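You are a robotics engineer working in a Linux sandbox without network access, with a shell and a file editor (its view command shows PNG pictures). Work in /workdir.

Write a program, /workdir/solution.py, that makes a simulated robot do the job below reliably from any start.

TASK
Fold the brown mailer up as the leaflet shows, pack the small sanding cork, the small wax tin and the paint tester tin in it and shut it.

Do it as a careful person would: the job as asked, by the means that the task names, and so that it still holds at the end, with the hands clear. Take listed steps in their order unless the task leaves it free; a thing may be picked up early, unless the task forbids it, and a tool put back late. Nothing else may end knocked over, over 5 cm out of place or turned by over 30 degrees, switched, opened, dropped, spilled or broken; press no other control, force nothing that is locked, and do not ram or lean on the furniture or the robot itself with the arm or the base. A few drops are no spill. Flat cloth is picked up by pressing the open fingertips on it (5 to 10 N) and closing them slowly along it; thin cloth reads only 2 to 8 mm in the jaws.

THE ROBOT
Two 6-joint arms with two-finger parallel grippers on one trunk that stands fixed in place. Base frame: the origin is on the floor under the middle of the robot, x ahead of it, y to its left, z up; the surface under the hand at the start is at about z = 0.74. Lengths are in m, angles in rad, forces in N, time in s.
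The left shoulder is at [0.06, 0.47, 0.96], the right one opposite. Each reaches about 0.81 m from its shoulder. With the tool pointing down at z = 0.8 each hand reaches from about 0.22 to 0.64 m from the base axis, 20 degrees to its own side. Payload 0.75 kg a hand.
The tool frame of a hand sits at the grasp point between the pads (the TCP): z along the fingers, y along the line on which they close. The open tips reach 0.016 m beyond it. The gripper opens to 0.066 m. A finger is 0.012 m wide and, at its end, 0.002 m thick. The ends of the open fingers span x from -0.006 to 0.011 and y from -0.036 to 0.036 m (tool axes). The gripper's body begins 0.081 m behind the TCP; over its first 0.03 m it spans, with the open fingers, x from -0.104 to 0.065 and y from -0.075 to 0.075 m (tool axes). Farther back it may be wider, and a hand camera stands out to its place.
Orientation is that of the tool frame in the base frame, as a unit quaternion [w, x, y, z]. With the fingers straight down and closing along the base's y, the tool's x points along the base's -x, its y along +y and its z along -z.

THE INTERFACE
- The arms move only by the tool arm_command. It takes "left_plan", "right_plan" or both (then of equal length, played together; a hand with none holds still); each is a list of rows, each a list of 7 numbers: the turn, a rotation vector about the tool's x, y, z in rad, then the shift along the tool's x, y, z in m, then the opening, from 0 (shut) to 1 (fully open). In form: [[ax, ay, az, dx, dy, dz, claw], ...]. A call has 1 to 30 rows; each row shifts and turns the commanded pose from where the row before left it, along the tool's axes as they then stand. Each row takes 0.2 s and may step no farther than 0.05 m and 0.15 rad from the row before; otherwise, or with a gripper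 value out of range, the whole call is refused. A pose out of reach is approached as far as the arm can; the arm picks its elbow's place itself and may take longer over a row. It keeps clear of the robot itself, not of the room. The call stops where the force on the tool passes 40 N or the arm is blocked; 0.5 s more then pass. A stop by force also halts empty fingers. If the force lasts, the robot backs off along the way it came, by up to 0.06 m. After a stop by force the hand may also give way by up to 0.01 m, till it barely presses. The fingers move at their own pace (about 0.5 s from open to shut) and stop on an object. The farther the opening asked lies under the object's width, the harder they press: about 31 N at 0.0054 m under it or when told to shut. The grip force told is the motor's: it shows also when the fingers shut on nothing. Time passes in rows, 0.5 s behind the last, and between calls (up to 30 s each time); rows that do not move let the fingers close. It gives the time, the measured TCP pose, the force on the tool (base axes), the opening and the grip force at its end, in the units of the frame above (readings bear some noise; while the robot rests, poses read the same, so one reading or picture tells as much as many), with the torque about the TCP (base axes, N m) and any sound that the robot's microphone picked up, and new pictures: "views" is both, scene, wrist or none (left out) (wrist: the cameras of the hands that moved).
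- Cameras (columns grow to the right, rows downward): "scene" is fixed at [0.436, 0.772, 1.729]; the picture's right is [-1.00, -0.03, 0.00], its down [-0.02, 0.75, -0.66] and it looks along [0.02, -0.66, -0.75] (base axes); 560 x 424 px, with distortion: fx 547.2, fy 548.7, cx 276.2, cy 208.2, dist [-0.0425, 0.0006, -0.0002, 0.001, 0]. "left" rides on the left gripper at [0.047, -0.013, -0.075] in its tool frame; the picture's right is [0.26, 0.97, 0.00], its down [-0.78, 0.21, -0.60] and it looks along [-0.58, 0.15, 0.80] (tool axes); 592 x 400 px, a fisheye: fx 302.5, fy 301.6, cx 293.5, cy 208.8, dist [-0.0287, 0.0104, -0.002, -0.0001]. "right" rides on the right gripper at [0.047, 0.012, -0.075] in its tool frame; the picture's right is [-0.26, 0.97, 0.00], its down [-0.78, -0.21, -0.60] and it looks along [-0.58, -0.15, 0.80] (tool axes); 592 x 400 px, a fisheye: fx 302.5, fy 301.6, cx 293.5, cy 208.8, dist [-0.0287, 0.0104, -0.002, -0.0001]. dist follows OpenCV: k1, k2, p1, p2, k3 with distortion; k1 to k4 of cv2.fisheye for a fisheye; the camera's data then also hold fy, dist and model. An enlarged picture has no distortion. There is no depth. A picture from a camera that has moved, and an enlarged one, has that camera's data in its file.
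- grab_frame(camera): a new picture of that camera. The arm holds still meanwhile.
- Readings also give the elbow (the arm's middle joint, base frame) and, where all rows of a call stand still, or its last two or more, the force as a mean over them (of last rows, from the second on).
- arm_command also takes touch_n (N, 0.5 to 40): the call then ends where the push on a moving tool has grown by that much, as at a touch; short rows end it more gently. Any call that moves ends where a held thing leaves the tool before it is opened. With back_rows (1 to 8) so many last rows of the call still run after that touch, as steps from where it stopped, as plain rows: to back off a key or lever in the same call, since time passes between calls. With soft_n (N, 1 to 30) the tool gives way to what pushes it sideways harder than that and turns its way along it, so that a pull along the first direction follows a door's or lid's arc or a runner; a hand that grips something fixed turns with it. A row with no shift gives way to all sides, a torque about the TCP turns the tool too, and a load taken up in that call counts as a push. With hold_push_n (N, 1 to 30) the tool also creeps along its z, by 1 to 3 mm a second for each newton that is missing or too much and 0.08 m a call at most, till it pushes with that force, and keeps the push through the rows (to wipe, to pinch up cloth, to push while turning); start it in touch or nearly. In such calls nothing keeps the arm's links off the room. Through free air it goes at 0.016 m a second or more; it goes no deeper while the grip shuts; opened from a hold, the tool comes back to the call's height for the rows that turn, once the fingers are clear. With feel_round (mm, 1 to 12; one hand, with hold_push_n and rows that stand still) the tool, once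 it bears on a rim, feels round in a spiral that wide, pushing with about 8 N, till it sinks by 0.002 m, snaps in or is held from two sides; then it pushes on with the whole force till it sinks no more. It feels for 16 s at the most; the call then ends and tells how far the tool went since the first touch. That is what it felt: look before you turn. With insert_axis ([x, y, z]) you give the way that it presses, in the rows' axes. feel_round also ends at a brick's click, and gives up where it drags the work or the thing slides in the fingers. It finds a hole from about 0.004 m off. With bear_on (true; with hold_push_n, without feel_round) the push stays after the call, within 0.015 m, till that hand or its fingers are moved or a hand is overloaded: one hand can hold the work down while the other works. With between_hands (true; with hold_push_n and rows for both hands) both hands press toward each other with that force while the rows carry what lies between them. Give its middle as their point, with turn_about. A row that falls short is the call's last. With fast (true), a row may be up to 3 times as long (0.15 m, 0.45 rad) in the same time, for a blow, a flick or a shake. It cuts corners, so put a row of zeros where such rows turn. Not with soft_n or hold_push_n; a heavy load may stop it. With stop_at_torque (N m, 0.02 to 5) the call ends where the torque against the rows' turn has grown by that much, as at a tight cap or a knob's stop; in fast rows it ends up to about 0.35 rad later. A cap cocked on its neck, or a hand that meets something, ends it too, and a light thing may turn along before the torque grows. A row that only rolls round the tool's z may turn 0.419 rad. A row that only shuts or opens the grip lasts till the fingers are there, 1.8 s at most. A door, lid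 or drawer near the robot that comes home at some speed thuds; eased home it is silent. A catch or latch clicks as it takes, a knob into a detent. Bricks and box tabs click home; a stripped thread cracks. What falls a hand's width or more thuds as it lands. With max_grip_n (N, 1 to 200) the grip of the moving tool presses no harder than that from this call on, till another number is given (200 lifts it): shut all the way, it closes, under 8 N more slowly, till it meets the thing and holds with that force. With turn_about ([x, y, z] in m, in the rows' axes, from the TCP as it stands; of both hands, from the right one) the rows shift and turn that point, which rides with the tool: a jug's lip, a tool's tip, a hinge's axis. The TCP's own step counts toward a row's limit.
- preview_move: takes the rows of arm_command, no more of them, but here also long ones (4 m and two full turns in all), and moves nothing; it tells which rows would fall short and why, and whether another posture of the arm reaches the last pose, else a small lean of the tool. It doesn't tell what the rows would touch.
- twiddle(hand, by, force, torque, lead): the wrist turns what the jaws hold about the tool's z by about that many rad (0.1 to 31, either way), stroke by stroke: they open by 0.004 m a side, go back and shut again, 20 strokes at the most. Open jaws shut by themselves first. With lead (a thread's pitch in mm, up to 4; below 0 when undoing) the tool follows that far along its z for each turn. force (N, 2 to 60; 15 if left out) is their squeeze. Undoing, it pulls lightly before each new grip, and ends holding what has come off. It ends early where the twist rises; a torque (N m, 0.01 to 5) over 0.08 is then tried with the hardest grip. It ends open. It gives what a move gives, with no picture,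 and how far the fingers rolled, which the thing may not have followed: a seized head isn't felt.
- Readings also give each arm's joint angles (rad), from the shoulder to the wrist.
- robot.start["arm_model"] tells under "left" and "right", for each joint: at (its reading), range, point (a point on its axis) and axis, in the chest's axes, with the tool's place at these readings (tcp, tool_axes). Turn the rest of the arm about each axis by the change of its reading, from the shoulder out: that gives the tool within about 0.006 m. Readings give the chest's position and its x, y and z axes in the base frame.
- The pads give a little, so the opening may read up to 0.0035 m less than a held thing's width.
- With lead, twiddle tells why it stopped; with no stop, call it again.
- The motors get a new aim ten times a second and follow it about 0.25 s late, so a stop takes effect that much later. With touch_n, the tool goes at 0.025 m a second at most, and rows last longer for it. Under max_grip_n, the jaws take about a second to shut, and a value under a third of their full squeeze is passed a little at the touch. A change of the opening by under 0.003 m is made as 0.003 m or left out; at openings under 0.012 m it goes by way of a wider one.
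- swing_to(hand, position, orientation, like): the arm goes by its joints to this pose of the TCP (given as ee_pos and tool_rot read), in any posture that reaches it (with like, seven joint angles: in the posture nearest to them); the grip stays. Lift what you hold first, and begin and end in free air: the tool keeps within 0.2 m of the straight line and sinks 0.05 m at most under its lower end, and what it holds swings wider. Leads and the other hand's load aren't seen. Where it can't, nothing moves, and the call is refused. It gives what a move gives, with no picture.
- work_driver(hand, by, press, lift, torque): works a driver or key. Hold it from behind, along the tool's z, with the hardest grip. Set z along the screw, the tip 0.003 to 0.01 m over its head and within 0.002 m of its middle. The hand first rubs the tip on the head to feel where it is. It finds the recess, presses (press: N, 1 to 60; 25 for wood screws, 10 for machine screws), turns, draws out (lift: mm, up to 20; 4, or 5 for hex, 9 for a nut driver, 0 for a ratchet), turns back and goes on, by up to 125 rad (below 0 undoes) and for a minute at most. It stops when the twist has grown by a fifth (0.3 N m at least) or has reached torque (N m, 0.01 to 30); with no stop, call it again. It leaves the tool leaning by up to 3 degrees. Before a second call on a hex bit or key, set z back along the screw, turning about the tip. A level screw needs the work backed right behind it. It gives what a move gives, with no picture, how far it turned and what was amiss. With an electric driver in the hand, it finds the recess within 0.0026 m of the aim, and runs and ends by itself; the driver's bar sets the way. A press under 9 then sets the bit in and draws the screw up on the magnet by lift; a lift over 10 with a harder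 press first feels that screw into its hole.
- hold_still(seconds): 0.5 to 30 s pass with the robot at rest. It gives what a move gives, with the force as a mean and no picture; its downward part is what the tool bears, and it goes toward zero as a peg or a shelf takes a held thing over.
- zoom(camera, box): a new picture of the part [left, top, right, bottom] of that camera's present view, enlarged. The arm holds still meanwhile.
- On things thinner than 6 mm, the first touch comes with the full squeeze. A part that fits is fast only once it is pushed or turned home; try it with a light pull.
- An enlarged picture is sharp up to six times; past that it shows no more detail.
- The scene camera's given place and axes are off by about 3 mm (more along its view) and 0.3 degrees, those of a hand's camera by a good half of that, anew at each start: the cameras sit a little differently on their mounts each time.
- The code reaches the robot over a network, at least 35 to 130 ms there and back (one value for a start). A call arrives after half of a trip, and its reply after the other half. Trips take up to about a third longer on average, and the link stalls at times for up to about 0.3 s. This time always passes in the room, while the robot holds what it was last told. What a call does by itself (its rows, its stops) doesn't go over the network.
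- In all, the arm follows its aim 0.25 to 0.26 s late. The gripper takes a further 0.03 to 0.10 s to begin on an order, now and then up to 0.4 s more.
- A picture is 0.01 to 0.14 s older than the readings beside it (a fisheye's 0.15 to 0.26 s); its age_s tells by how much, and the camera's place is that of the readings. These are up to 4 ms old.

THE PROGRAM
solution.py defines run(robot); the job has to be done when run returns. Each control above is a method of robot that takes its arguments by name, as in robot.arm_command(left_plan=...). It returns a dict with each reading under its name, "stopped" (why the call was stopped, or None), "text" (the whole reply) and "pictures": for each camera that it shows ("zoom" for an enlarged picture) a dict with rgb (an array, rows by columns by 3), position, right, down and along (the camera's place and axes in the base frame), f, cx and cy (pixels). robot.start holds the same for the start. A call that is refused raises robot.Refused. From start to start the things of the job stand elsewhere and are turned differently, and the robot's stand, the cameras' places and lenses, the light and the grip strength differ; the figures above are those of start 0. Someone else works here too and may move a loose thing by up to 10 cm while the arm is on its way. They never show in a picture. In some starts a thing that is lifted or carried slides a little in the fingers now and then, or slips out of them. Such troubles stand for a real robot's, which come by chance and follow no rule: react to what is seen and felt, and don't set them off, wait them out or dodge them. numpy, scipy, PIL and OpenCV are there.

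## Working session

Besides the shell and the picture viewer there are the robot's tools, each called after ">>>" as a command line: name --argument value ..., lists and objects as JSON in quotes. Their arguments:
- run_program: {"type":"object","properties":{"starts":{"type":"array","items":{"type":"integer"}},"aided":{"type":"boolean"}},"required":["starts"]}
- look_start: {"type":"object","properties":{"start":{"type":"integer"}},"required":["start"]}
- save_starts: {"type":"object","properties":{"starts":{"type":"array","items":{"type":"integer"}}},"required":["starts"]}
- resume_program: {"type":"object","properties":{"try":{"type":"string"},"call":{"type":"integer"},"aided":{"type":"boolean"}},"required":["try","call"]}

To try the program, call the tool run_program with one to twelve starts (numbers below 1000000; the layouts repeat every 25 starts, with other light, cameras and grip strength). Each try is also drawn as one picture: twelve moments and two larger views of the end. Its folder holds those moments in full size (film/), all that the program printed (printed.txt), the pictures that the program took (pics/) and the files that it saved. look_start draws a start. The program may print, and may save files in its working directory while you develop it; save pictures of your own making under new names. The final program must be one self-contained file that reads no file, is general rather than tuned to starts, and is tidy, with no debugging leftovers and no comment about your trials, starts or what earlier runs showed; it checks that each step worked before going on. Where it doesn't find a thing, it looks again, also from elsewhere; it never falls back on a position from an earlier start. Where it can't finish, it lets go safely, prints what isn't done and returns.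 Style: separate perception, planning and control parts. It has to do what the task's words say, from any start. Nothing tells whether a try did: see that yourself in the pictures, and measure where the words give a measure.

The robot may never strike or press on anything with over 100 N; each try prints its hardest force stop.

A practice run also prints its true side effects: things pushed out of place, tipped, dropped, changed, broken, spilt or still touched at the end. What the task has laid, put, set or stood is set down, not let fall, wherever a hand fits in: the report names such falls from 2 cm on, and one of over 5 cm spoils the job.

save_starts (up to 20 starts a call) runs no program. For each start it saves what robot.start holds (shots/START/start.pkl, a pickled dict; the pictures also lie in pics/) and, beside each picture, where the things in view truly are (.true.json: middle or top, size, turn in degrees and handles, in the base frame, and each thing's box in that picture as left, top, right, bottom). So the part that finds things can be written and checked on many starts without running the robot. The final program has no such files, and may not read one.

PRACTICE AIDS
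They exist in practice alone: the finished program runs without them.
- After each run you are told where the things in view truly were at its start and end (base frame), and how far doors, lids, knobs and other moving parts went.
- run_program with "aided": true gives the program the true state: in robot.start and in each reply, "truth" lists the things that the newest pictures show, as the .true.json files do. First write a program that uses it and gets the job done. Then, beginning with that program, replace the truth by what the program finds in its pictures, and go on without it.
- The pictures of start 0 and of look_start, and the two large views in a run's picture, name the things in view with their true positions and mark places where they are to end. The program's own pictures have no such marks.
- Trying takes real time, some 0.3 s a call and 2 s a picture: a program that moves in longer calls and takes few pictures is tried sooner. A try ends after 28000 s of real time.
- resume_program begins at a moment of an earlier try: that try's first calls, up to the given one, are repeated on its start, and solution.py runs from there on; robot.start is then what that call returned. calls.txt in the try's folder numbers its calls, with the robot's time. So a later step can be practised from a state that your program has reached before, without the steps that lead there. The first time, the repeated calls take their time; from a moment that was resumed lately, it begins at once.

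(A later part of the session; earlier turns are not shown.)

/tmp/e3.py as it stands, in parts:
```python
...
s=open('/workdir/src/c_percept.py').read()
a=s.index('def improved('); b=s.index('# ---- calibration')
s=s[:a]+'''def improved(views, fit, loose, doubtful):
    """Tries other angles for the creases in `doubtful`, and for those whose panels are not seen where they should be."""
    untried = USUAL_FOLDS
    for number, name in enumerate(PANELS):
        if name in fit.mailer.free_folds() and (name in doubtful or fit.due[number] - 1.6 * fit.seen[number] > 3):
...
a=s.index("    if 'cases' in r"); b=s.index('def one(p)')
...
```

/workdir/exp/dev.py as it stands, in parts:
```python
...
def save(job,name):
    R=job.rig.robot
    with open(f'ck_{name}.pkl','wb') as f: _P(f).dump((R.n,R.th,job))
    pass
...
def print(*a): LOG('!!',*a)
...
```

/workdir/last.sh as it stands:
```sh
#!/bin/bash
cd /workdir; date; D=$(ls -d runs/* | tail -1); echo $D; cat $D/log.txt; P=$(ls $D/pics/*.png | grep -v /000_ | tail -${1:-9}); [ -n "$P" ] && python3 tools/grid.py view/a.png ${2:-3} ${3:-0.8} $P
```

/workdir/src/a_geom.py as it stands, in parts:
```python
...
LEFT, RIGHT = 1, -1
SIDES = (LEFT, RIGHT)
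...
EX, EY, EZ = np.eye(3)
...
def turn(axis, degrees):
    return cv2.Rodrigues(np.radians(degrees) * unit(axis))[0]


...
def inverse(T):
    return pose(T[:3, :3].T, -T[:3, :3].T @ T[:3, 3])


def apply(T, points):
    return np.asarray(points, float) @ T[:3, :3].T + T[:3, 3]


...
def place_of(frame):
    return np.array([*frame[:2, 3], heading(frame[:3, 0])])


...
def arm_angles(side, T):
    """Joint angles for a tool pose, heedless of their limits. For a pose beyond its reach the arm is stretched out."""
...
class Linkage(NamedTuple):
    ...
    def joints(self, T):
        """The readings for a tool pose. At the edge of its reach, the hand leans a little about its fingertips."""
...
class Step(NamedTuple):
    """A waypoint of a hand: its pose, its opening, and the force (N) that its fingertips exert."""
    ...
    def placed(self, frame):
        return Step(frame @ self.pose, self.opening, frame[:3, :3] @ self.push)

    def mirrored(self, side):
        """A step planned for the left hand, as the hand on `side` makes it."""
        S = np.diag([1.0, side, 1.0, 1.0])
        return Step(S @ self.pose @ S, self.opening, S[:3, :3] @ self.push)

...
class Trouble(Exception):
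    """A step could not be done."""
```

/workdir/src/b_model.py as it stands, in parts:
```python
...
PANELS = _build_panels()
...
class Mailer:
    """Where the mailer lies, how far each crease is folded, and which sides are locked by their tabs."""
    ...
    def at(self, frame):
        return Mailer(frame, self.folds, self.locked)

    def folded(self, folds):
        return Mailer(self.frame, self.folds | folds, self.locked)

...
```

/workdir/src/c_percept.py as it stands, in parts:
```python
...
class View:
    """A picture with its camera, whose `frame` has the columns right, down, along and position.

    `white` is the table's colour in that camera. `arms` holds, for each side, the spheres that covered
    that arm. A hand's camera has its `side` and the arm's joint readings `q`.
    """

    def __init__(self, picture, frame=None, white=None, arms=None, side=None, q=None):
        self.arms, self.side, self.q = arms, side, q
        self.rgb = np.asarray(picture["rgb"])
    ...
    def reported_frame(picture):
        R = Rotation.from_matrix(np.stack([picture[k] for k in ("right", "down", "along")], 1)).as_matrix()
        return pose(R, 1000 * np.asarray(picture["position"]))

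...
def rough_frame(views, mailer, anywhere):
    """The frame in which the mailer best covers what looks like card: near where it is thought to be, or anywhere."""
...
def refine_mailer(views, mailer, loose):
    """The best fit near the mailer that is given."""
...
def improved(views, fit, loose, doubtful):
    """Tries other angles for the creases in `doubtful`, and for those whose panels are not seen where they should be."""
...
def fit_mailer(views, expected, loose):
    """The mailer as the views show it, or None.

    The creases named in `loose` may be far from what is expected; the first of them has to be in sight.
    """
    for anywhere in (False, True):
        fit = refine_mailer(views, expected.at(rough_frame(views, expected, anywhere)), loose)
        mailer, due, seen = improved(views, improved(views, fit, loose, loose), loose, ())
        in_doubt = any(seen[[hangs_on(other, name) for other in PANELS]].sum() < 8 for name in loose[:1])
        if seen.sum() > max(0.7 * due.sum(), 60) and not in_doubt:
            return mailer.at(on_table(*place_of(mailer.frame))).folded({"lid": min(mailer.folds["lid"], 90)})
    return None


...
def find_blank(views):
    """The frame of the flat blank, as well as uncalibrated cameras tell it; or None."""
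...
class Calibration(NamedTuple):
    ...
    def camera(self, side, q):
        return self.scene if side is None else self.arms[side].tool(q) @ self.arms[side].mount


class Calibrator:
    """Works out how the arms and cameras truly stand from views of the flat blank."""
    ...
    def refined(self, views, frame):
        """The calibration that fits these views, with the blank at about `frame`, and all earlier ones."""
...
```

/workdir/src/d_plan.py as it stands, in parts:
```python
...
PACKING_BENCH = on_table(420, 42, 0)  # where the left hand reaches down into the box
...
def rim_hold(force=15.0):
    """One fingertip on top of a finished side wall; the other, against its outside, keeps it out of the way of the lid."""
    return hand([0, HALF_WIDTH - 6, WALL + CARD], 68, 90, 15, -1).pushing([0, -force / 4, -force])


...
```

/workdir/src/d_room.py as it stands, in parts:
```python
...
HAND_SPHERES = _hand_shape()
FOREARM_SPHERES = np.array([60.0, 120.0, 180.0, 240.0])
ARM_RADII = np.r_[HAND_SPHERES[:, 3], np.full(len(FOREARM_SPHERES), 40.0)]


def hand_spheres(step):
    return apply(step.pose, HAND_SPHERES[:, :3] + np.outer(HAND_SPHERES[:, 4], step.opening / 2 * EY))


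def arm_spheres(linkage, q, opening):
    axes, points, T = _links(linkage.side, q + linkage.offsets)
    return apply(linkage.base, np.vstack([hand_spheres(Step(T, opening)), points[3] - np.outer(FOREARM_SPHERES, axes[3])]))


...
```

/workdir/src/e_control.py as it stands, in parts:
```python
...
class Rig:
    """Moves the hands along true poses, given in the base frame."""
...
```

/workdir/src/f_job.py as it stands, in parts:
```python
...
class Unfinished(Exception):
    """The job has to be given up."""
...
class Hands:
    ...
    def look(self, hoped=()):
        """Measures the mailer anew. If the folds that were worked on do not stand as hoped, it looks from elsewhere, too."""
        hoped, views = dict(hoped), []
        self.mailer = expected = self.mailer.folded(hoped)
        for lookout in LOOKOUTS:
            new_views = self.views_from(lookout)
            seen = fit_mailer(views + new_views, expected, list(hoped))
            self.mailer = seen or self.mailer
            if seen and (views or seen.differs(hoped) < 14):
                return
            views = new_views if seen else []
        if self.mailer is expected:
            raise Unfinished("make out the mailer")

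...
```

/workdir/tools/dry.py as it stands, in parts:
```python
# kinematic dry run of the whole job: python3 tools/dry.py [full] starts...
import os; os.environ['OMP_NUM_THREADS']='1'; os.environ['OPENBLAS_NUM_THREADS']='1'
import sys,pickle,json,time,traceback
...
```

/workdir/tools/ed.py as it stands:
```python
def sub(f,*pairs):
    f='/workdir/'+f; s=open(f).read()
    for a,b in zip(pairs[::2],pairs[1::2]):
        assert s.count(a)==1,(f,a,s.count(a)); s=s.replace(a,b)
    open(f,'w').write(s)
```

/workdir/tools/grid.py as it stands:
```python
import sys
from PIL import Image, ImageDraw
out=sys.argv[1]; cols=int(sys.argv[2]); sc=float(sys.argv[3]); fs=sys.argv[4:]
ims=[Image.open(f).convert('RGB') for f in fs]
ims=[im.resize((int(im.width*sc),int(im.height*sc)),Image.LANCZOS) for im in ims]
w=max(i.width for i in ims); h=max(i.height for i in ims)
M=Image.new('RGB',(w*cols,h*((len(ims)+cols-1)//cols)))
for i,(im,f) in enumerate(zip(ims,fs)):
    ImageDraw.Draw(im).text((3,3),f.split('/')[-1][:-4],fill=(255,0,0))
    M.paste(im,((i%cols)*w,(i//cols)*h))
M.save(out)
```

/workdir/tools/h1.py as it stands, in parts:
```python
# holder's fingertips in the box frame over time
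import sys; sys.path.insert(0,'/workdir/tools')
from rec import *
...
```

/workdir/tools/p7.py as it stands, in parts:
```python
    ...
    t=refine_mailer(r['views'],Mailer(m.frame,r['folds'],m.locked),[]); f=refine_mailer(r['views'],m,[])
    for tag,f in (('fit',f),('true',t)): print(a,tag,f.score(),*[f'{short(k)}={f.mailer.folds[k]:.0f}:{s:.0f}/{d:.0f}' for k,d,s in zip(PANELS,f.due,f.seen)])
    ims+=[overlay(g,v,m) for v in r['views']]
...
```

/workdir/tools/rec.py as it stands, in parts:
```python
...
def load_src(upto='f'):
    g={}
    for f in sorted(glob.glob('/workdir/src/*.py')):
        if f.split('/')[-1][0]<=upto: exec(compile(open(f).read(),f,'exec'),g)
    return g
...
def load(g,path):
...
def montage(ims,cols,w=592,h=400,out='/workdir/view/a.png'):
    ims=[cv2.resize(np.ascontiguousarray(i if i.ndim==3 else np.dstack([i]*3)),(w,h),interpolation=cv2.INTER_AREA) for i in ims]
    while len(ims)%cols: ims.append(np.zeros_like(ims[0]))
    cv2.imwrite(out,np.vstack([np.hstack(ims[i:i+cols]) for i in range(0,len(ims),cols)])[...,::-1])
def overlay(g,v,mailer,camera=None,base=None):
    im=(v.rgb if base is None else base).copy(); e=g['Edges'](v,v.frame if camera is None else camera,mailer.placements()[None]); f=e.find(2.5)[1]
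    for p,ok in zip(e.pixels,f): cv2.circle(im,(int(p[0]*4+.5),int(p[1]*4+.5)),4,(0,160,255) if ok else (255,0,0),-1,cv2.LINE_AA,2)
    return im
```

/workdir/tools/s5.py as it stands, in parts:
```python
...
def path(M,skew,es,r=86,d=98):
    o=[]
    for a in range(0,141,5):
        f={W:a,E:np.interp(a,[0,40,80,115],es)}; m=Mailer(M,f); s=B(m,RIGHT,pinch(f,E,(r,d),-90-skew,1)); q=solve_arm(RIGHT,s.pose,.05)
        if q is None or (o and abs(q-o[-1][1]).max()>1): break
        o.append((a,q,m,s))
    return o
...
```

```bash
cd /workdir; cat tools/rec.py; cat > tools/replay.py <<'EOF'
# offline views from the pics of an unaided run
import os; os.environ['OMP_NUM_THREADS']='1'
import sys,json,pickle; sys.path.insert(0,'/workdir/tools')
from rec import *
from PIL import Image
g=load_src(); globals().update({k:v for k,v in g.items() if not k.startswith('__')})
np.set_printoptions(precision=1,suppress=True,linewidth=200)
def short(n): return n if isinstance(n,str) else ''.join(w[0] for w in n[0].split())+'LR'[n[1]<0]
class Replay:
    def __init__(s,run):
        s.d=glob.glob(f'/workdir/runs/{run}')[0]; st=pickle.load(open(f"/workdir/shots/{s.d.split('start')[-1]}/start.pkl",'rb'))
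        s.rig=Rig(type('R',(),dict(start=st))); s.rep=s.rig.calibration; s.cal=s.rep; s.C=Calibrator(s.rep); s.whites={}
        s.q={k:a.q for k,a in s.rig.arms.items()}
        s.files=sorted(f[:-4] for f in glob.glob(s.d+'/pics/*.png') if '/000_' not in f)
    def pic(s,n):
        f=[f for f in s.files if int(f.split('/')[-1].split('_')[0])==n][0]
        p=json.load(open(f+'.json')); p['rgb']=np.array(Image.open(f+'.png').convert('RGB'))
        side={'left':LEFT,'right':RIGHT,'zoom':None}[f.split('_')[-1]]
        q=side and arm_angles(side,View.reported_frame(p)@inverse(s.rep.arms[side].mount))
        return p,side,q
    def views(s,ns,hold={}):
        P=[s.pic(n) for n in ns]
        for p,side,q in P:
            if side: s.q[side]=q
        sp={k:arm_spheres(s.cal.arms[k],s.q[k],66) for k in SIDES}
        for k,st in hold.items(): sp[k]=arm_spheres(s.cal.arms[k],s.cal.arms[k].joints(st.pose),st.opening)
        V=[]
        for p,side,q in P:
            V.append(View(p,s.cal.camera(side,q),s.whites.get(side),sp,side,q)); s.whites[side]=V[-1].white
        return V
    def calibrate(s,groups,frame=None):
        V=sum((s.views(x) for x in groups),[])
        if frame is None: frame=find_blank(V[:3])
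        s.cal=s.C.refined(V,frame); print('cal',len(V),len(s.C.sightings),place_of(frame))
def show(f): print(place_of(f.mailer.frame),'%.0f/%.0f=%.2f'%(f.seen.sum(),f.due.sum(),f.seen.sum()/f.due.sum()),*[f'{short(k)}={f.mailer.folds[k]:.0f}:{s:.0f}/{d:.0f}' for k,d,s in zip(PANELS,f.due,f.seen)])
EOF
cat > tools/r201.py <<'EOF'
import sys; sys.path.insert(0,'/workdir/tools')
from replay import *
R=Replay('071_start201')
R.views([5,6,7])
R.calibrate([[9,10,11]]+[[n] for n in (16,20,24,29,34,39,43,47)])
R.calibrate([[180,181,182]]+[[n] for n in (186,191,196,199,202,207,211,216,219,223)])
m=Mailer(PACKING_BENCH,{},SIDES); ims=[]
for ns,hold,hoped in (([609,610,611],0,{}),([632,633,634],0,{}),([655,656,657],0,{}),([677,678,679],0,{}),([685,686],LEFT,{}),([698,699],LEFT,{('wing',RIGHT):68}),([709,710],LEFT,{('wing',RIGHT):90}),([716,717,718],0,{}),([725,726],RIGHT,{}),([729,730],RIGHT,{}),([733,734],RIGHT,{})):
    V=R.views(ns,{hold:rim_hold().mirrored(hold).placed(m.frame)} if hold else {})
    e=m.folded(hoped); L=list(hoped); print(ns)
    rf=rough_frame(V,e,False); print(' rough',place_of(rf))
    fit=refine_mailer(V,e.at(rf),L); show(fit); fit=improved(V,improved(V,fit,L,L),L,()); show(fit)
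    r=fit_mailer(V,e,L); print(' ->',r and place_of(r.frame))
    if ns[0]>715: ims+=[overlay(g,v,fit.mailer) for v in V]; show(refine_mailer(V,e,L))
    m=r or m
montage(ims,3)
EOF
time python3 tools/r201.py
```

```text
import pickle,glob,sys,numpy as np,cv2
def load_src(upto='f'):
    g={}
    for f in sorted(glob.glob('/workdir/src/*.py')):
        if f.split('/')[-1][0]<=upto: exec(compile(open(f).read(),f,'exec'),g)
    return g
WH={}
def load(g,path):
    r=pickle.load(open(path,'rb')); V=[]
    for d in r['views']:
        v=g['View'].__new__(g['View']); v.__dict__.update(d); v.rgb=cv2.imdecode(np.frombuffer(d['rgb'],np.uint8),1); V.append(v)
    import os
    d=os.path.dirname(path)
    if not hasattr(V[0],'white'):
        if r['kind']=='blank': WH[d]={v.side:g['table_colour'](v.rgb) for v in V}
        if d not in WH: load(g,glob.glob(d+'/rec_*blank.pkl')[0])
        for v in V: v.white=WH[d][v.side]
    r['views']=V; r['path']=path; return r
def montage(ims,cols,w=592,h=400,out='/workdir/view/a.png'):
    ims=[cv2.resize(np.ascontiguousarray(i if i.ndim==3 else np.dstack([i]*3)),(w,h),interpolation=cv2.INTER_AREA) for i in ims]
    while len(ims)%cols: ims.append(np.zeros_like(ims[0]))
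    cv2.imwrite(out,np.vstack([np.hstack(ims[i:i+cols]) for i in range(0,len(ims),cols)])[...,::-1])
def overlay(g,v,mailer,camera=None,base=None):
    im=(v.rgb if base is None else base).copy(); e=g['Edges'](v,v.frame if camera is None else camera,mailer.placements()[None]); f=e.find(2.5)[1]
    for p,ok in zip(e.pixels,f): cv2.circle(im,(int(p[0]*4+.5),int(p[1]*4+.5)),4,(0,160,255) if ok else (255,0,0),-1,cv2.LINE_AA,2)
    return im
cal 11 11 [372. -89. -54.]
cal 13 24 [312.    5.   -4.8]
[609, 610, 611]
 rough [420.   42.    0.6]
[419.6  41.3   0.1] 592/630=0.94 floor=0:0/0 front=90:106/123 back=90:0/0 lid=-1:0/0 tuck=-1:77/86 feL=90:13/14 beL=90:1/1 oL=90:65/67 tL=82:48/48 iL=98:2/2 wL=-0:56/60 feR=90:14/14 beR=90:1/2 oR=90:102/103 tR=82:24/24 iR=98:11/11 wR=-1:72/75
[419.6  41.3   0.1] 592/630=0.94 floor=0:0/0 front=90:106/123 back=90:0/0 lid=-1:0/0 tuck=-1:77/86 feL=90:13/14 beL=90:1/1 oL=90:65/67 tL=82:48/48 iL=98:2/2 wL=-0:56/60 feR=90:14/14 beR=90:1/2 oR=90:102/103 tR=82:24/24 iR=98:11/11 wR=-1:72/75
 -> [419.6  41.3   0.1]
[632, 633, 634]
 rough [419.6  41.3   0.7]
[419.5  40.1   0.4] 584/624=0.94 floor=0:0/0 front=90:99/119 back=90:0/0 lid=-1:0/0 tuck=-1:78/87 feL=90:12/13 beL=90:1/1 oL=90:66/67 tL=82:48/48 iL=98:2/2 wL=-0:58/61 feR=90:14/14 beR=90:1/2 oR=90:100/102 tR=82:24/24 iR=98:9/9 wR=-1:72/75
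[419.5  40.1   0.4] 584/624=0.94 floor=0:0/0 front=90:99/119 back=90:0/0 lid=-1:0/0 tuck=-1:78/87 feL=90:12/13 beL=90:1/1 oL=90:66/67 tL=82:48/48 iL=98:2/2 wL=-0:58/61 feR=90:14/14 beR=90:1/2 oR=90:100/102 tR=82:24/24 iR=98:9/9 wR=-1:72/75
 -> [419.5  40.1   0.4]
[655, 656, 657]
 rough [419.5  41.6   1. ]
[419.4  40.3   0.4] 583/626=0.93 floor=0:0/0 front=90:96/116 back=90:0/0 lid=-1:0/0 tuck=-1:76/87 feL=90:13/13 beL=90:1/1 oL=90:66/66 tL=82:48/48 iL=98:7/7 wL=-0:58/61 feR=90:12/14 beR=90:1/2 oR=90:100/103 tR=82:23/23 iR=98:10/10 wR=-0:72/75
[419.4  40.3   0.4] 583/626=0.93 floor=0:0/0 front=90:96/116 back=90:0/0 lid=-1:0/0 tuck=-1:76/87 feL=90:13/13 beL=90:1/1 oL=90:66/66 tL=82:48/48 iL=98:7/7 wL=-0:58/61 feR=90:12/14 beR=90:1/2 oR=90:100/103 tR=82:23/23 iR=98:10/10 wR=-0:72/75
 -> [419.4  40.3   0.4]
[677, 678, 679]
 rough [419.4  40.3   1. ]
[419.1  40.2   0.4] 590/638=0.92 floor=0:0/0 front=90:97/123 back=90:0/0 lid=-1:0/0 tuck=-1:79/88 feL=90:14/14 beL=90:1/1 oL=90:67/68 tL=82:47/47 iL=98:7/7 wL=-0:58/61 feR=90:13/14 beR=90:1/2 oR=90:98/102 tR=82:24/24 iR=98:13/13 wR=-0:71/74
[419.1  40.2   0.4] 590/638=0.92 floor=0:0/0 front=90:97/123 back=90:0/0 lid=-1:0/0 tuck=-1:79/88 feL=90:14/14 beL=90:1/1 oL=90:67/68 tL=82:47/47 iL=98:7/7 wL=-0:58/61 feR=90:13/14 beR=90:1/2 oR=90:98/102 tR=82:24/24 iR=98:13/13 wR=-0:71/74
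 -> [419.1  40.2   0.4]
[685, 686]
 rough [419.1  38.7   1. ]
[420.3  38.7   0.3] 343/365=0.94 floor=0:0/0 front=90:64/72 back=90:0/0 lid=-1:0/0 tuck=-1:40/45 feL=90:1/1 beL=90:0/0 oL=90:16/16 tL=82:31/31 iL=98:5/5 wL=1:35/37 feR=90:13/13 beR=90:0/1 oR=90:94/97 tR=82:1/1 iR=98:1/1 wR=-1:42/45
[420.3  38.7   0.3] 343/365=0.94 floor=0:0/0 front=90:64/72 back=90:0/0 lid=-1:0/0 tuck=-1:40/45 feL=90:1/1 beL=90:0/0 oL=90:16/16 tL=82:31/31 iL=98:5/5 wL=1:35/37 feR=90:13/13 beR=90:0/1 oR=90:94/97 tR=82:1/1 iR=98:1/1 wR=-1:42/45
 -> [420.3  38.7   0.3]
[698, 699]
 rough [417.3  38.7  -0.3]
[416.4  37.8   0.2] 356/380=0.94 floor=0:0/0 front=90:73/80 back=90:0/0 lid=-1:0/0 tuck=-1:42/46 feL=90:1/1 beL=90:1/1 oL=90:15/15 tL=82:37/37 iL=98:5/5 wL=1:37/38 feR=90:13/13 beR=90:1/1 oR=90:94/97 tR=82:1/1 iR=98:1/1 wR=66:35/44
[416.4  37.8   0.2] 356/380=0.94 floor=0:0/0 front=90:73/80 back=90:0/0 lid=-1:0/0 tuck=-1:42/46 feL=90:1/1 beL=90:1/1 oL=90:15/15 tL=82:37/37 iL=98:5/5 wL=1:37/38 feR=90:13/13 beR=90:1/1 oR=90:94/97 tR=82:1/1 iR=98:1/1 wR=66:35/44
 -> [416.4  37.8   0.2]
[709, 710]
 rough [416.4  37.8   0.8]
[416.2  38.3   0.5] 345/374=0.92 floor=0:0/0 front=90:68/84 back=90:0/0 lid=-2:0/0 tuck=-0:39/45 feL=90:1/2 beL=90:0/0 oL=90:17/17 tL=82:34/34 iL=98:4/4 wL=1:32/34 feR=90:13/13 beR=90:1/1 oR=90:96/97 tR=82:1/1 iR=98:1/1 wR=86:38/41
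[416.2  38.3   0.5] 345/374=0.92 floor=0:0/0 front=90:68/84 back=90:0/0 lid=-2:0/0 tuck=-0:39/45 feL=90:1/2 beL=90:0/0 oL=90:17/17 tL=82:34/34 iL=98:4/4 wL=1:32/34 feR=90:13/13 beR=90:1/1 oR=90:96/97 tR=82:1/1 iR=98:1/1 wR=86:38/41
 -> [416.2  38.3   0.5]
[716, 717, 718]
 rough [414.7  38.3   1.1]
[415.6  37.7   0.6] 562/602=0.93 floor=0:0/0 front=90:99/116 back=90:0/0 lid=-2:0/0 tuck=-1:79/88 feL=90:10/11 beL=90:1/1 oL=90:62/64 tL=82:45/45 iL=98:6/6 wL=0:55/58 feR=90:13/14 beR=90:1/1 oR=90:99/100 tR=82:22/23 iR=98:15/15 wR=88:55/60
[415.6  37.7   0.6] 562/602=0.93 floor=0:0/0 front=90:99/116 back=90:0/0 lid=-2:0/0 tuck=-1:79/88 feL=90:10/11 beL=90:1/1 oL=90:62/64 tL=82:45/45 iL=98:6/6 wL=0:55/58 feR=90:13/14 beR=90:1/1 oR=90:99/100 tR=82:22/23 iR=98:15/15 wR=88:55/60
 -> [415.6  37.7   0.6]
[415.6  37.8   0.6] 562/602=0.93 floor=0:0/0 front=90:99/116 back=90:0/0 lid=-2:0/0 tuck=-1:79/88 feL=90:10/11 beL=90:1/1 oL=90:62/64 tL=82:45/45 iL=98:6/6 wL=0:55/58 feR=90:13/14 beR=90:1/1 oR=90:99/100 tR=82:22/23 iR=98:15/15 wR=88:55/60
[725, 726]
 rough [415.6  37.7   0.6]
[415.2  37.5   0.5] 238/342=0.70 floor=0:0/0 front=90:49/84 back=90:0/0 lid=-2:0/0 tuck=-1:49/60 feL=90:10/11 beL=90:1/1 oL=90:48/61 tL=82:2/18 iL=98:2/2 wL=-1:18/42 feR=90:1/2 beR=90:0/0 oR=90:11/12 tR=82:18/20 iR=98:12/12 wR=89:17/17
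[415.2  37.5   0.5] 238/342=0.70 floor=0:0/0 front=90:49/84 back=90:0/0 lid=-2:0/0 tuck=-1:49/60 feL=90:10/11 beL=90:1/1 oL=90:48/61 tL=82:2/18 iL=98:2/2 wL=-1:18/42 feR=90:1/2 beR=90:0/0 oR=90:11/12 tR=82:18/20 iR=98:12/12 wR=89:17/17
 -> None
[415.2  37.5   0.5] 238/342=0.70 floor=0:0/0 front=90:49/84 back=90:0/0 lid=-2:0/0 tuck=-1:49/60 feL=90:10/11 beL=90:1/1 oL=90:48/61 tL=82:2/18 iL=98:2/2 wL=-1:18/42 feR=90:1/2 beR=90:0/0 oR=90:11/12 tR=82:18/20 iR=98:12/12 wR=89:17/17
[729, 730]
 rough [415.6  37.7   0.6]
[416.8  36.8   0.9] 239/368=0.65 floor=0:0/0 front=90:68/115 back=90:0/0 lid=-2:0/0 tuck=-0:47/61 feL=90:1/2 beL=90:0/0 oL=90:45/61 tL=82:2/19 iL=98:1/1 wL=0:15/40 feR=90:0/1 beR=90:0/0 oR=90:12/15 tR=82:12/13 iR=98:16/16 wR=93:20/24
[416.8  36.8   0.9] 239/368=0.65 floor=0:0/0 front=90:68/115 back=90:0/0 lid=-2:0/0 tuck=-0:47/61 feL=90:1/2 beL=90:0/0 oL=90:45/61 tL=82:2/19 iL=98:1/1 wL=0:15/40 feR=90:0/1 beR=90:0/0 oR=90:12/15 tR=82:12/13 iR=98:16/16 wR=93:20/24
 -> None
[416.8  36.8   0.9] 239/368=0.65 floor=0:0/0 front=90:68/115 back=90:0/0 lid=-2:0/0 tuck=-0:47/61 feL=90:1/2 beL=90:0/0 oL=90:45/61 tL=82:2/19 iL=98:1/1 wL=0:15/40 feR=90:0/1 beR=90:0/0 oR=90:12/15 tR=82:12/13 iR=98:16/16 wR=93:20/24
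[733, 734]
 rough [414.1  37.7   1.2]
[415.4  36.5   0.5] 206/321=0.64 floor=0:0/0 front=90:44/78 back=90:0/0 lid=-1:0/0 tuck=-4:34/46 feL=90:0/2 beL=90:10/10 oL=90:45/59 tL=82:1/17 iL=98:0/0 wL=-1:18/49 feR=90:0/2 beR=90:0/0 oR=90:7/9 tR=82:17/19 iR=98:16/16 wR=90:14/14
[415.4  36.5   0.5] 206/321=0.64 floor=0:0/0 front=90:44/78 back=90:0/0 lid=-1:0/0 tuck=-4:34/46 feL=90:0/2 beL=90:10/10 oL=90:45/59 tL=82:1/17 iL=98:0/0 wL=-1:18/49 feR=90:0/2 beR=90:0/0 oR=90:7/9 tR=82:17/19 iR=98:16/16 wR=90:14/14
 -> None
[415.4  36.5   0.5] 206/321=0.64 floor=0:0/0 front=90:44/78 back=90:0/0 lid=-1:0/0 tuck=-4:34/46 feL=90:0/2 beL=90:10/10 oL=90:45/59 tL=82:1/17 iL=98:0/0 wL=-1:18/49 feR=90:0/2 beR=90:0/0 oR=90:7/9 tR=82:17/19 iR=98:16/16 wR=90:14/14
real	0m17.950s
user	0m17.150s
sys	0m0.595s
```

View /workdir/view/a.png

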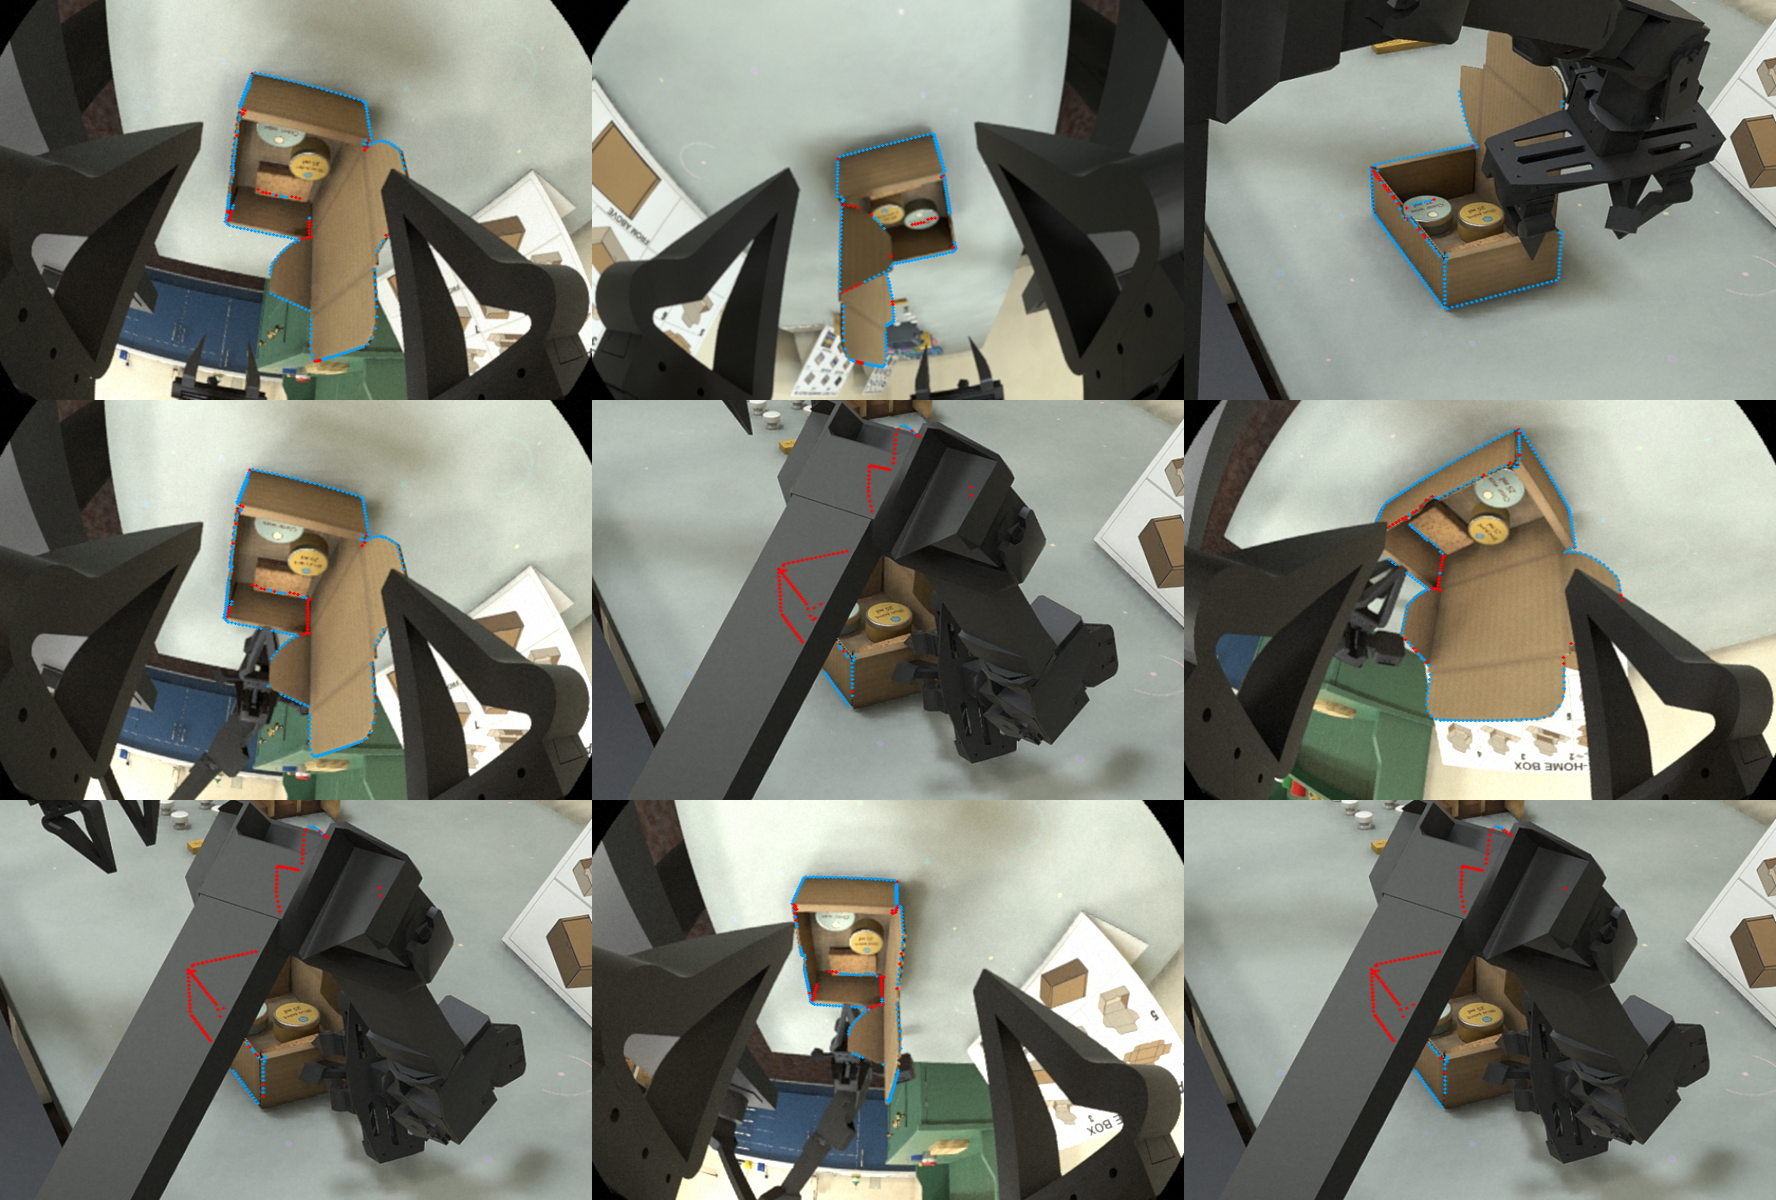

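```bash
cd /workdir; cat tools/ed.py; python3 - <<'EOF'
import sys; sys.path.insert(0,'tools')
from ed import sub
sub('src/d_room.py','''FOREARM_SPHERES = np.array([60.0, 120.0, 180.0, 240.0])
ARM_RADII = np.r_[HAND_SPHERES[:, 3], np.full(len(FOREARM_SPHERES), 40.0)]
''','''LINK_SPHERES = np.arange(60.0, 301.0, 60.0)  # along the forearm from the wrist, and along the upper arm from the shoulder
ARM_RADII = np.r_[HAND_SPHERES[:, 3], np.full(2 * len(LINK_SPHERES), 40.0)]
''','''    return apply(linkage.base, np.vstack([hand_spheres(Step(T, opening)), points[3] - np.outer(FOREARM_SPHERES, axes[3])]))
''','''    forearm = points[3] - np.outer(LINK_SPHERES, axes[3])
    upper_arm = points[1] + np.outer(LINK_SPHERES, turn(axes[1], np.degrees(q[1])) @ EZ)
    return apply(linkage.base, np.vstack([hand_spheres(Step(T, opening)), forearm, upper_arm]))
''')
EOF
python3 tools/r201.py | grep -v "^ rough" | cut -c1-60 | tail -22
for s in 204 211; do cat runs/071_start$s/printed.txt; ls runs/071_start$s/pics | grep png | head -50 | tr '\n' ' '; done
```

```text
def sub(f,*pairs):
    f='/workdir/'+f; s=open(f).read()
    for a,b in zip(pairs[::2],pairs[1::2]):
        assert s.count(a)==1,(f,a,s.count(a)); s=s.replace(a,b)
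    open(f,'w').write(s)
[416.1  38.3   0.5] 345/374=0.92 floor=0:0/0 front=90:68/84 
 -> [416.1  38.3   0.5]
[716, 717, 718]
[415.6  37.7   0.6] 562/603=0.93 floor=0:0/0 front=90:99/117
[415.6  37.7   0.6] 562/603=0.93 floor=0:0/0 front=90:99/117
 -> [415.6  37.7   0.6]
[415.6  37.8   0.6] 562/603=0.93 floor=0:0/0 front=90:99/117
[725, 726]
[415.1  37.5   0.5] 225/233=0.97 floor=0:0/0 front=90:43/45 
[415.1  37.5   0.5] 225/233=0.97 floor=0:0/0 front=90:43/45 
 -> [415.1  37.5   0.5]
[415.1  37.5   0.5] 225/233=0.97 floor=0:0/0 front=90:43/45 
[729, 730]
[416.8  36.8   1. ] 226/255=0.89 floor=0:0/0 front=90:62/76 
[416.8  36.8   1. ] 226/255=0.89 floor=0:0/0 front=90:62/76 
 -> [416.8  36.8   1. ]
[416.8  36.8   1. ] 226/255=0.89 floor=0:0/0 front=90:62/76 
[733, 734]
[415.4  36.6   0.5] 194/212=0.92 floor=0:0/0 front=90:34/37 
[415.4  36.6   0.5] 194/212=0.92 floor=0:0/0 front=90:34/37 
 -> [415.4  36.6   0.5]
[415.3  36.6   0.4] 190/209=0.91 floor=0:0/0 front=90:34/37 
While trying to set the sanding cork aside: the jaws missed the sanding cork.
The mailer is folded, packed and shut.
000_left.png 000_right.png 000_scene.png 005_left.png 006_right.png 007_zoom.png 009_left.png 010_right.png 011_zoom.png 016_left.png 021_left.png 025_left.png 029_left.png 033_left.png 038_right.png 042_right.png 046_right.png 049_right.png 053_right.png 059_left.png 060_right.png 061_zoom.png 064_left.png 068_left.png 072_left.png 076_left.png 089_left.png 093_left.png 097_left.png 110_left.png 114_left.png 117_left.png 130_left.png 131_right.png 132_zoom.png 137_left.png 141_left.png 144_left.png 148_left.png 160_left.png 176_left.png 177_right.png 178_zoom.png 200_left.png 201_right.png 202_zoom.png 225_left.png 226_right.png 227_zoom.png 229_left.png While trying to set the sanding cork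 aside: the jaws missed the sanding cork.
The mailer is folded, packed and shut.
000_left.png 000_right.png 000_scene.png 005_left.png 006_right.png 007_zoom.png 009_left.png 010_right.png 011_zoom.png 016_left.png 021_left.png 027_left.png 031_left.png 034_left.png 039_right.png 044_right.png 048_right.png 051_right.png 055_right.png 060_left.png 061_right.png 062_zoom.png 066_left.png 069_left.png 073_left.png 077_left.png 090_left.png 094_left.png 098_left.png 110_left.png 111_right.png 112_zoom.png 117_left.png 121_left.png 124_left.png 137_left.png 140_left.png 144_left.png 156_left.png 178_left.png 179_right.png 180_zoom.png 202_left.png 203_right.png 204_zoom.png 206_left.png 207_right.png 208_zoom.png 212_left.png 217_left.png 
```

View /workdir/view/a.png

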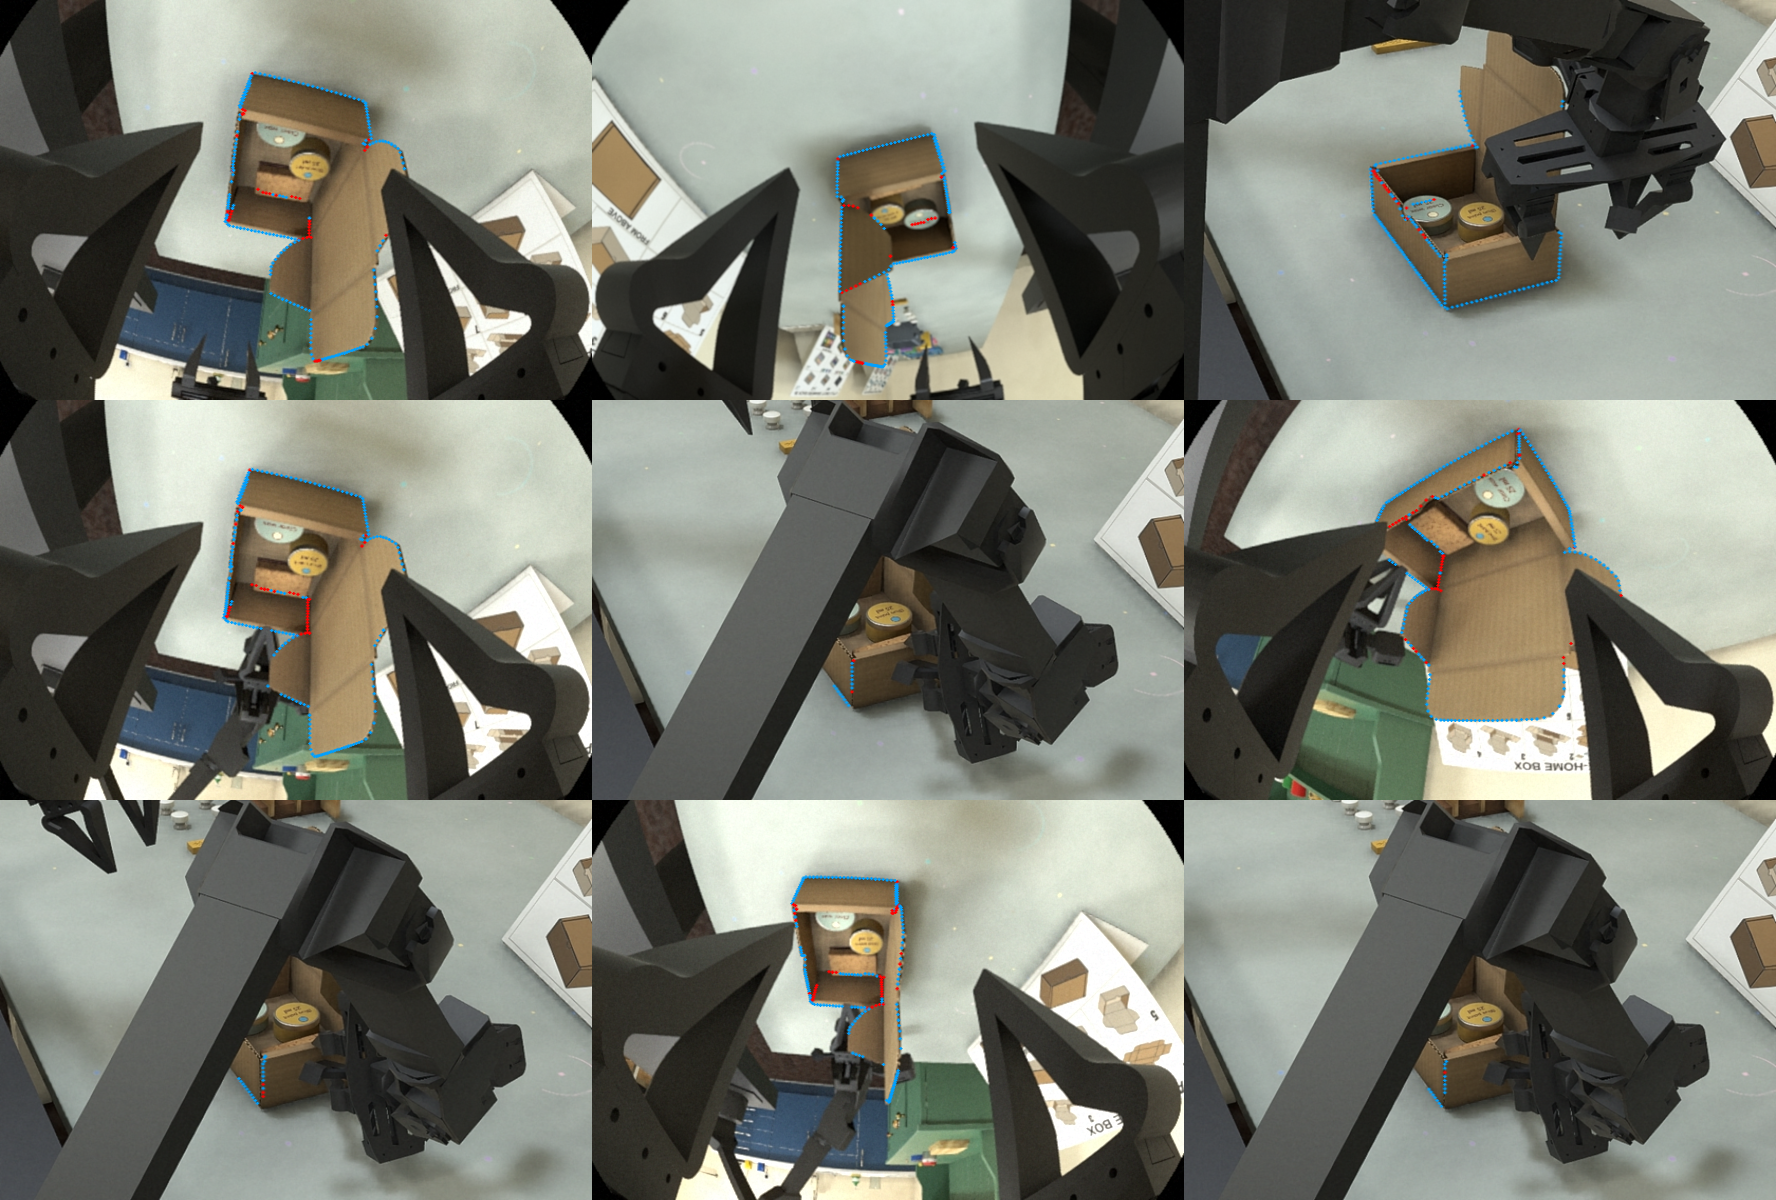

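```bash
cd /workdir; A=runs/071_start204/pics; B=runs/071_start211/pics; python3 tools/grid.py view/a.png 4 0.7 $A/114_left.png $A/117_left.png $A/137_left.png $A/141_left.png $A/144_left.png $A/148_left.png $B/094_left.png $B/098_left.png $B/117_left.png $B/121_left.png $B/124_left.png
```

```text
(no output)
```

View /workdir/view/a.png

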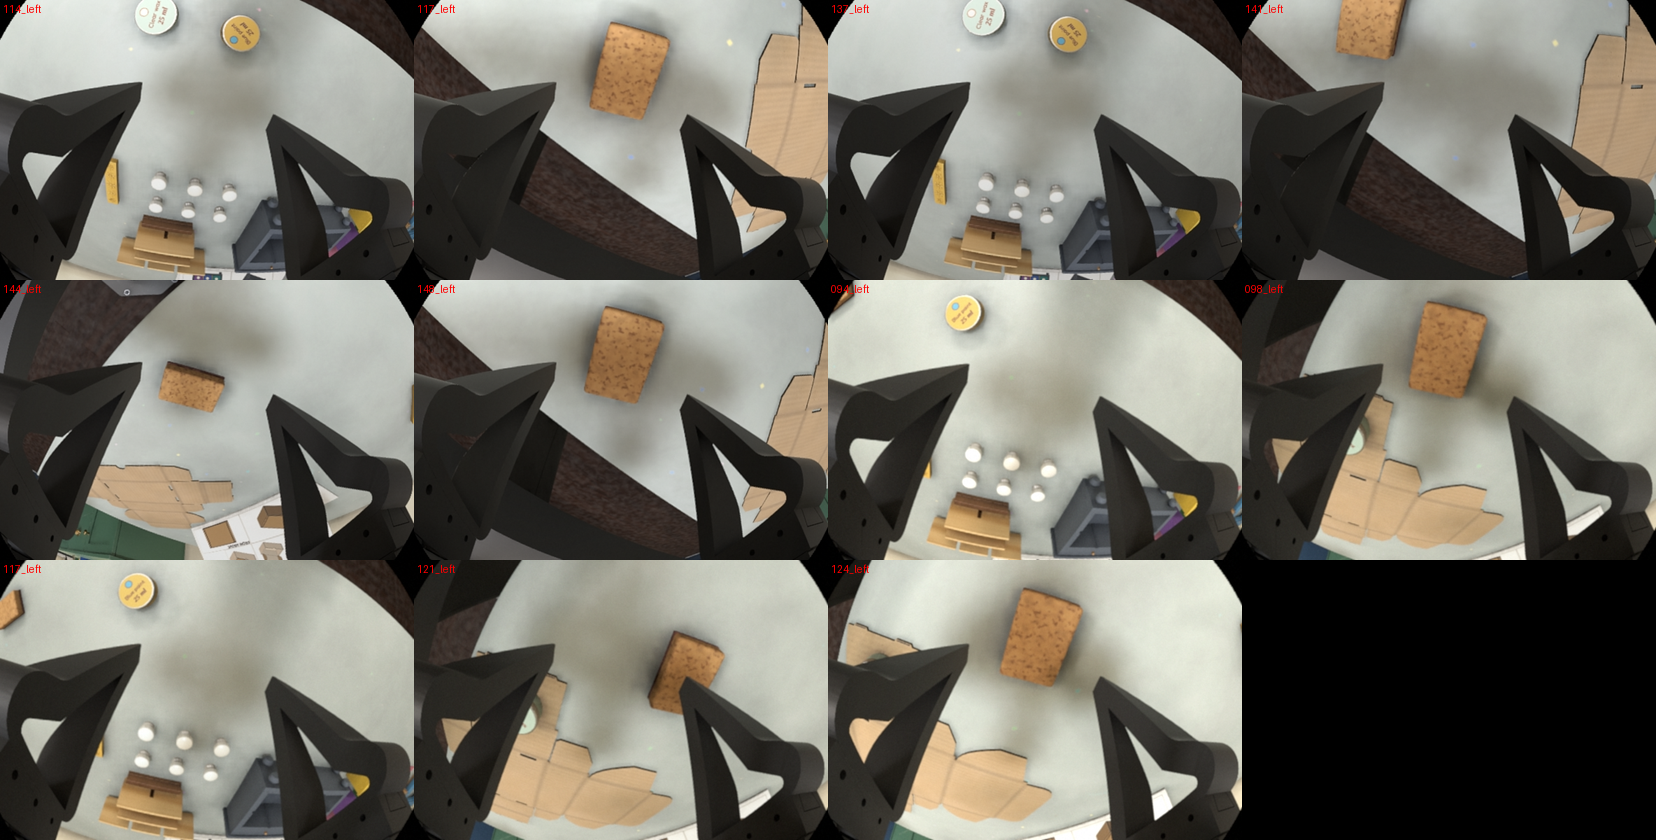

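```bash
cd /workdir; python3 - <<'EOF'
import sys; sys.path.insert(0,'tools')
from ed import sub
sub('src/c_percept.py','''    for anywhere in (False, True):
        fit = refine_mailer(views, expected.at(rough_frame(views, expected, anywhere)), loose)
        mailer, due, seen = improved(views, improved(views, fit, loose, loose), loose, ())
''','''    from_hands = [view for view in views if view.side is not None]
    for used, anywhere in ((views, False), (views, True), (from_hands, False)):
        fit = refine_mailer(used, expected.at(rough_frame(used, expected, anywhere)), loose)
        mailer, due, seen = improved(used, improved(used, fit, loose, loose), loose, ())
''')
sub('src/f_job.py','''            raise Unfinished("make out the mailer")''','''            raise Trouble("the mailer cannot be made out")''')
import json,glob,numpy as np
seen={}
for f in glob.glob('runs/0[67]*/pics/000_scene.json')+glob.glob('shots/*/pics/000_scene.json'):
    j=json.load(open(f)); s=int(f.split('/')[1].split('start')[-1]); seen.setdefault(s,[np.round(j['position'],2),False]); seen[s][1]|=f.startswith('runs')
rows=sorted(seen.items(),key=lambda kv:np.arctan2(kv[1][0][1],kv[1][0][0]-.42))
print(' | '.join(f"{s}{'*'*r} az{np.degrees(np.arctan2(p[1],p[0]-.42)):.0f} el{np.degrees(np.arctan2(p[2]-.74,np.hypot(p[1],p[0]-.42))):.0f}" for s,(p,r) in rows))
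EOF
grep -n "holds" src/f_job.py
```

```text
141* az-150 el54 | 135* az-146 el54 | 131* az-145 el37 | 16 az-134 el56 | 208* az-132 el54 | 1 az-118 el52 | 201* az-115 el38 | 207* az-115 el56 | 20 az-115 el45 | 133* az-114 el38 | 8 az-112 el36 | 140* az-110 el38 | 143* az-109 el34 | 138* az-108 el47 | 132* az-107 el43 | 126* az-107 el46 | 202* az-106 el41 | 9 az-106 el34 | 148* az-105 el39 | 15 az-105 el41 | 21 az-105 el40 | 149* az-105 el45 | 13 az-103 el39 | 144* az-103 el44 | 3 az-103 el38 | 134* az-103 el37 | 18 az-100 el36 | 4 az-99 el36 | 139* az-98 el43 | 24 az-98 el53 | 2 az-97 el55 | 129* az-97 el34 | 205* az-96 el54 | 14 az-95 el46 | 128* az-95 el43 | 5 az-92 el41 | 130* az-92 el52 | 204* az-92 el37 | 209* az-91 el40 | 203* az-91 el38 | 19 az-80 el46 | 23 az86 el41 | 0 az89 el52 | 210* az92 el40 | 147* az96 el46 | 17 az101 el38 | 200* az101 el37 | 11 az101 el40 | 7 az104 el45 | 206* az105 el41 | 10 az106 el36 | 137* az107 el51 | 211* az108 el42 | 12 az108 el40 | 125* az109 el48 | 127* az111 el38 | 145* az111 el44 | 136* az113 el46 | 6 az113 el47 | 146* az114 el54 | 22 az115 el46
21:        self.holds = {}  # for a hand that holds the mailer, the name of its hold
87:        if self.holds.get(side) != hold.__name__ or slid_off:
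90:            self.holds[side] = hold.__name__
95:        if self.holds.get(side) != name:
100:            self.holds[side] = name
106:        holding = [side for side in sides if side in self.holds]
113:        self.holds.pop(side, None)
121:        self.holds = {}
133:        free = [side for side in SIDES if side not in self.holds]
320:        self.holds = dict.fromkeys(paths, "drag")
405:        if self.holds.get(-side) != "front wall":
```

```bash
cd /workdir; python3 - <<'EOF'
import sys; sys.path.insert(0,'tools')
from ed import sub
sub('src/c_percept.py','''    """The mailer as the views show it, or None.
''','''    """The mailer as the views show it, or failing that, those of the hands alone; or None.
''')
EOF
cat src/*.py > solution.py; cp -r src old/src_072; python3 -m pyflakes solution.py 2>&1 | head; python3 tools/r201.py | grep -e "->" | tail -4
cat > tools/inside.py <<'EOF'
# per try: the packed box (hands' look after the right wing) and the last picture
import sys,glob
from PIL import Image,ImageDraw
ds=sorted(glob.glob(f'/workdir/runs/{sys.argv[1]}*')); W,H=230,230
M=Image.new('RGB',(W*8,H*((len(ds)+3)//4)))
for i,d in enumerate(ds):
    n=lambda f:int(f.split('/')[-1].split('_')[0])
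    L=sorted(glob.glob(d+'/pics/*_left.png'),key=n); Rn={n(f) for f in glob.glob(d+'/pics/*_right.png')}
    both=[f for f in L if n(f)+1 in Rn]
    for k,f in enumerate(both[-2:]):
        im=Image.open(f).convert('RGB').crop((195,50,195+W,50+H)); ImageDraw.Draw(im).text((3,3),d.split('start')[-1]+' '+str(n(f)),fill=(255,0,0)); M.paste(im,((2*(i%4)+k)*W,i//4*H))
M.save('/workdir/view/a.png')
EOF
python3 tools/inside.py 071
```

```text
python3.13: No module named pyflakes
 -> [415.6  37.7   0.6]
 -> [415.1  37.5   0.5]
 -> [416.8  36.8   1. ]
 -> [415.4  36.6   0.5]
```

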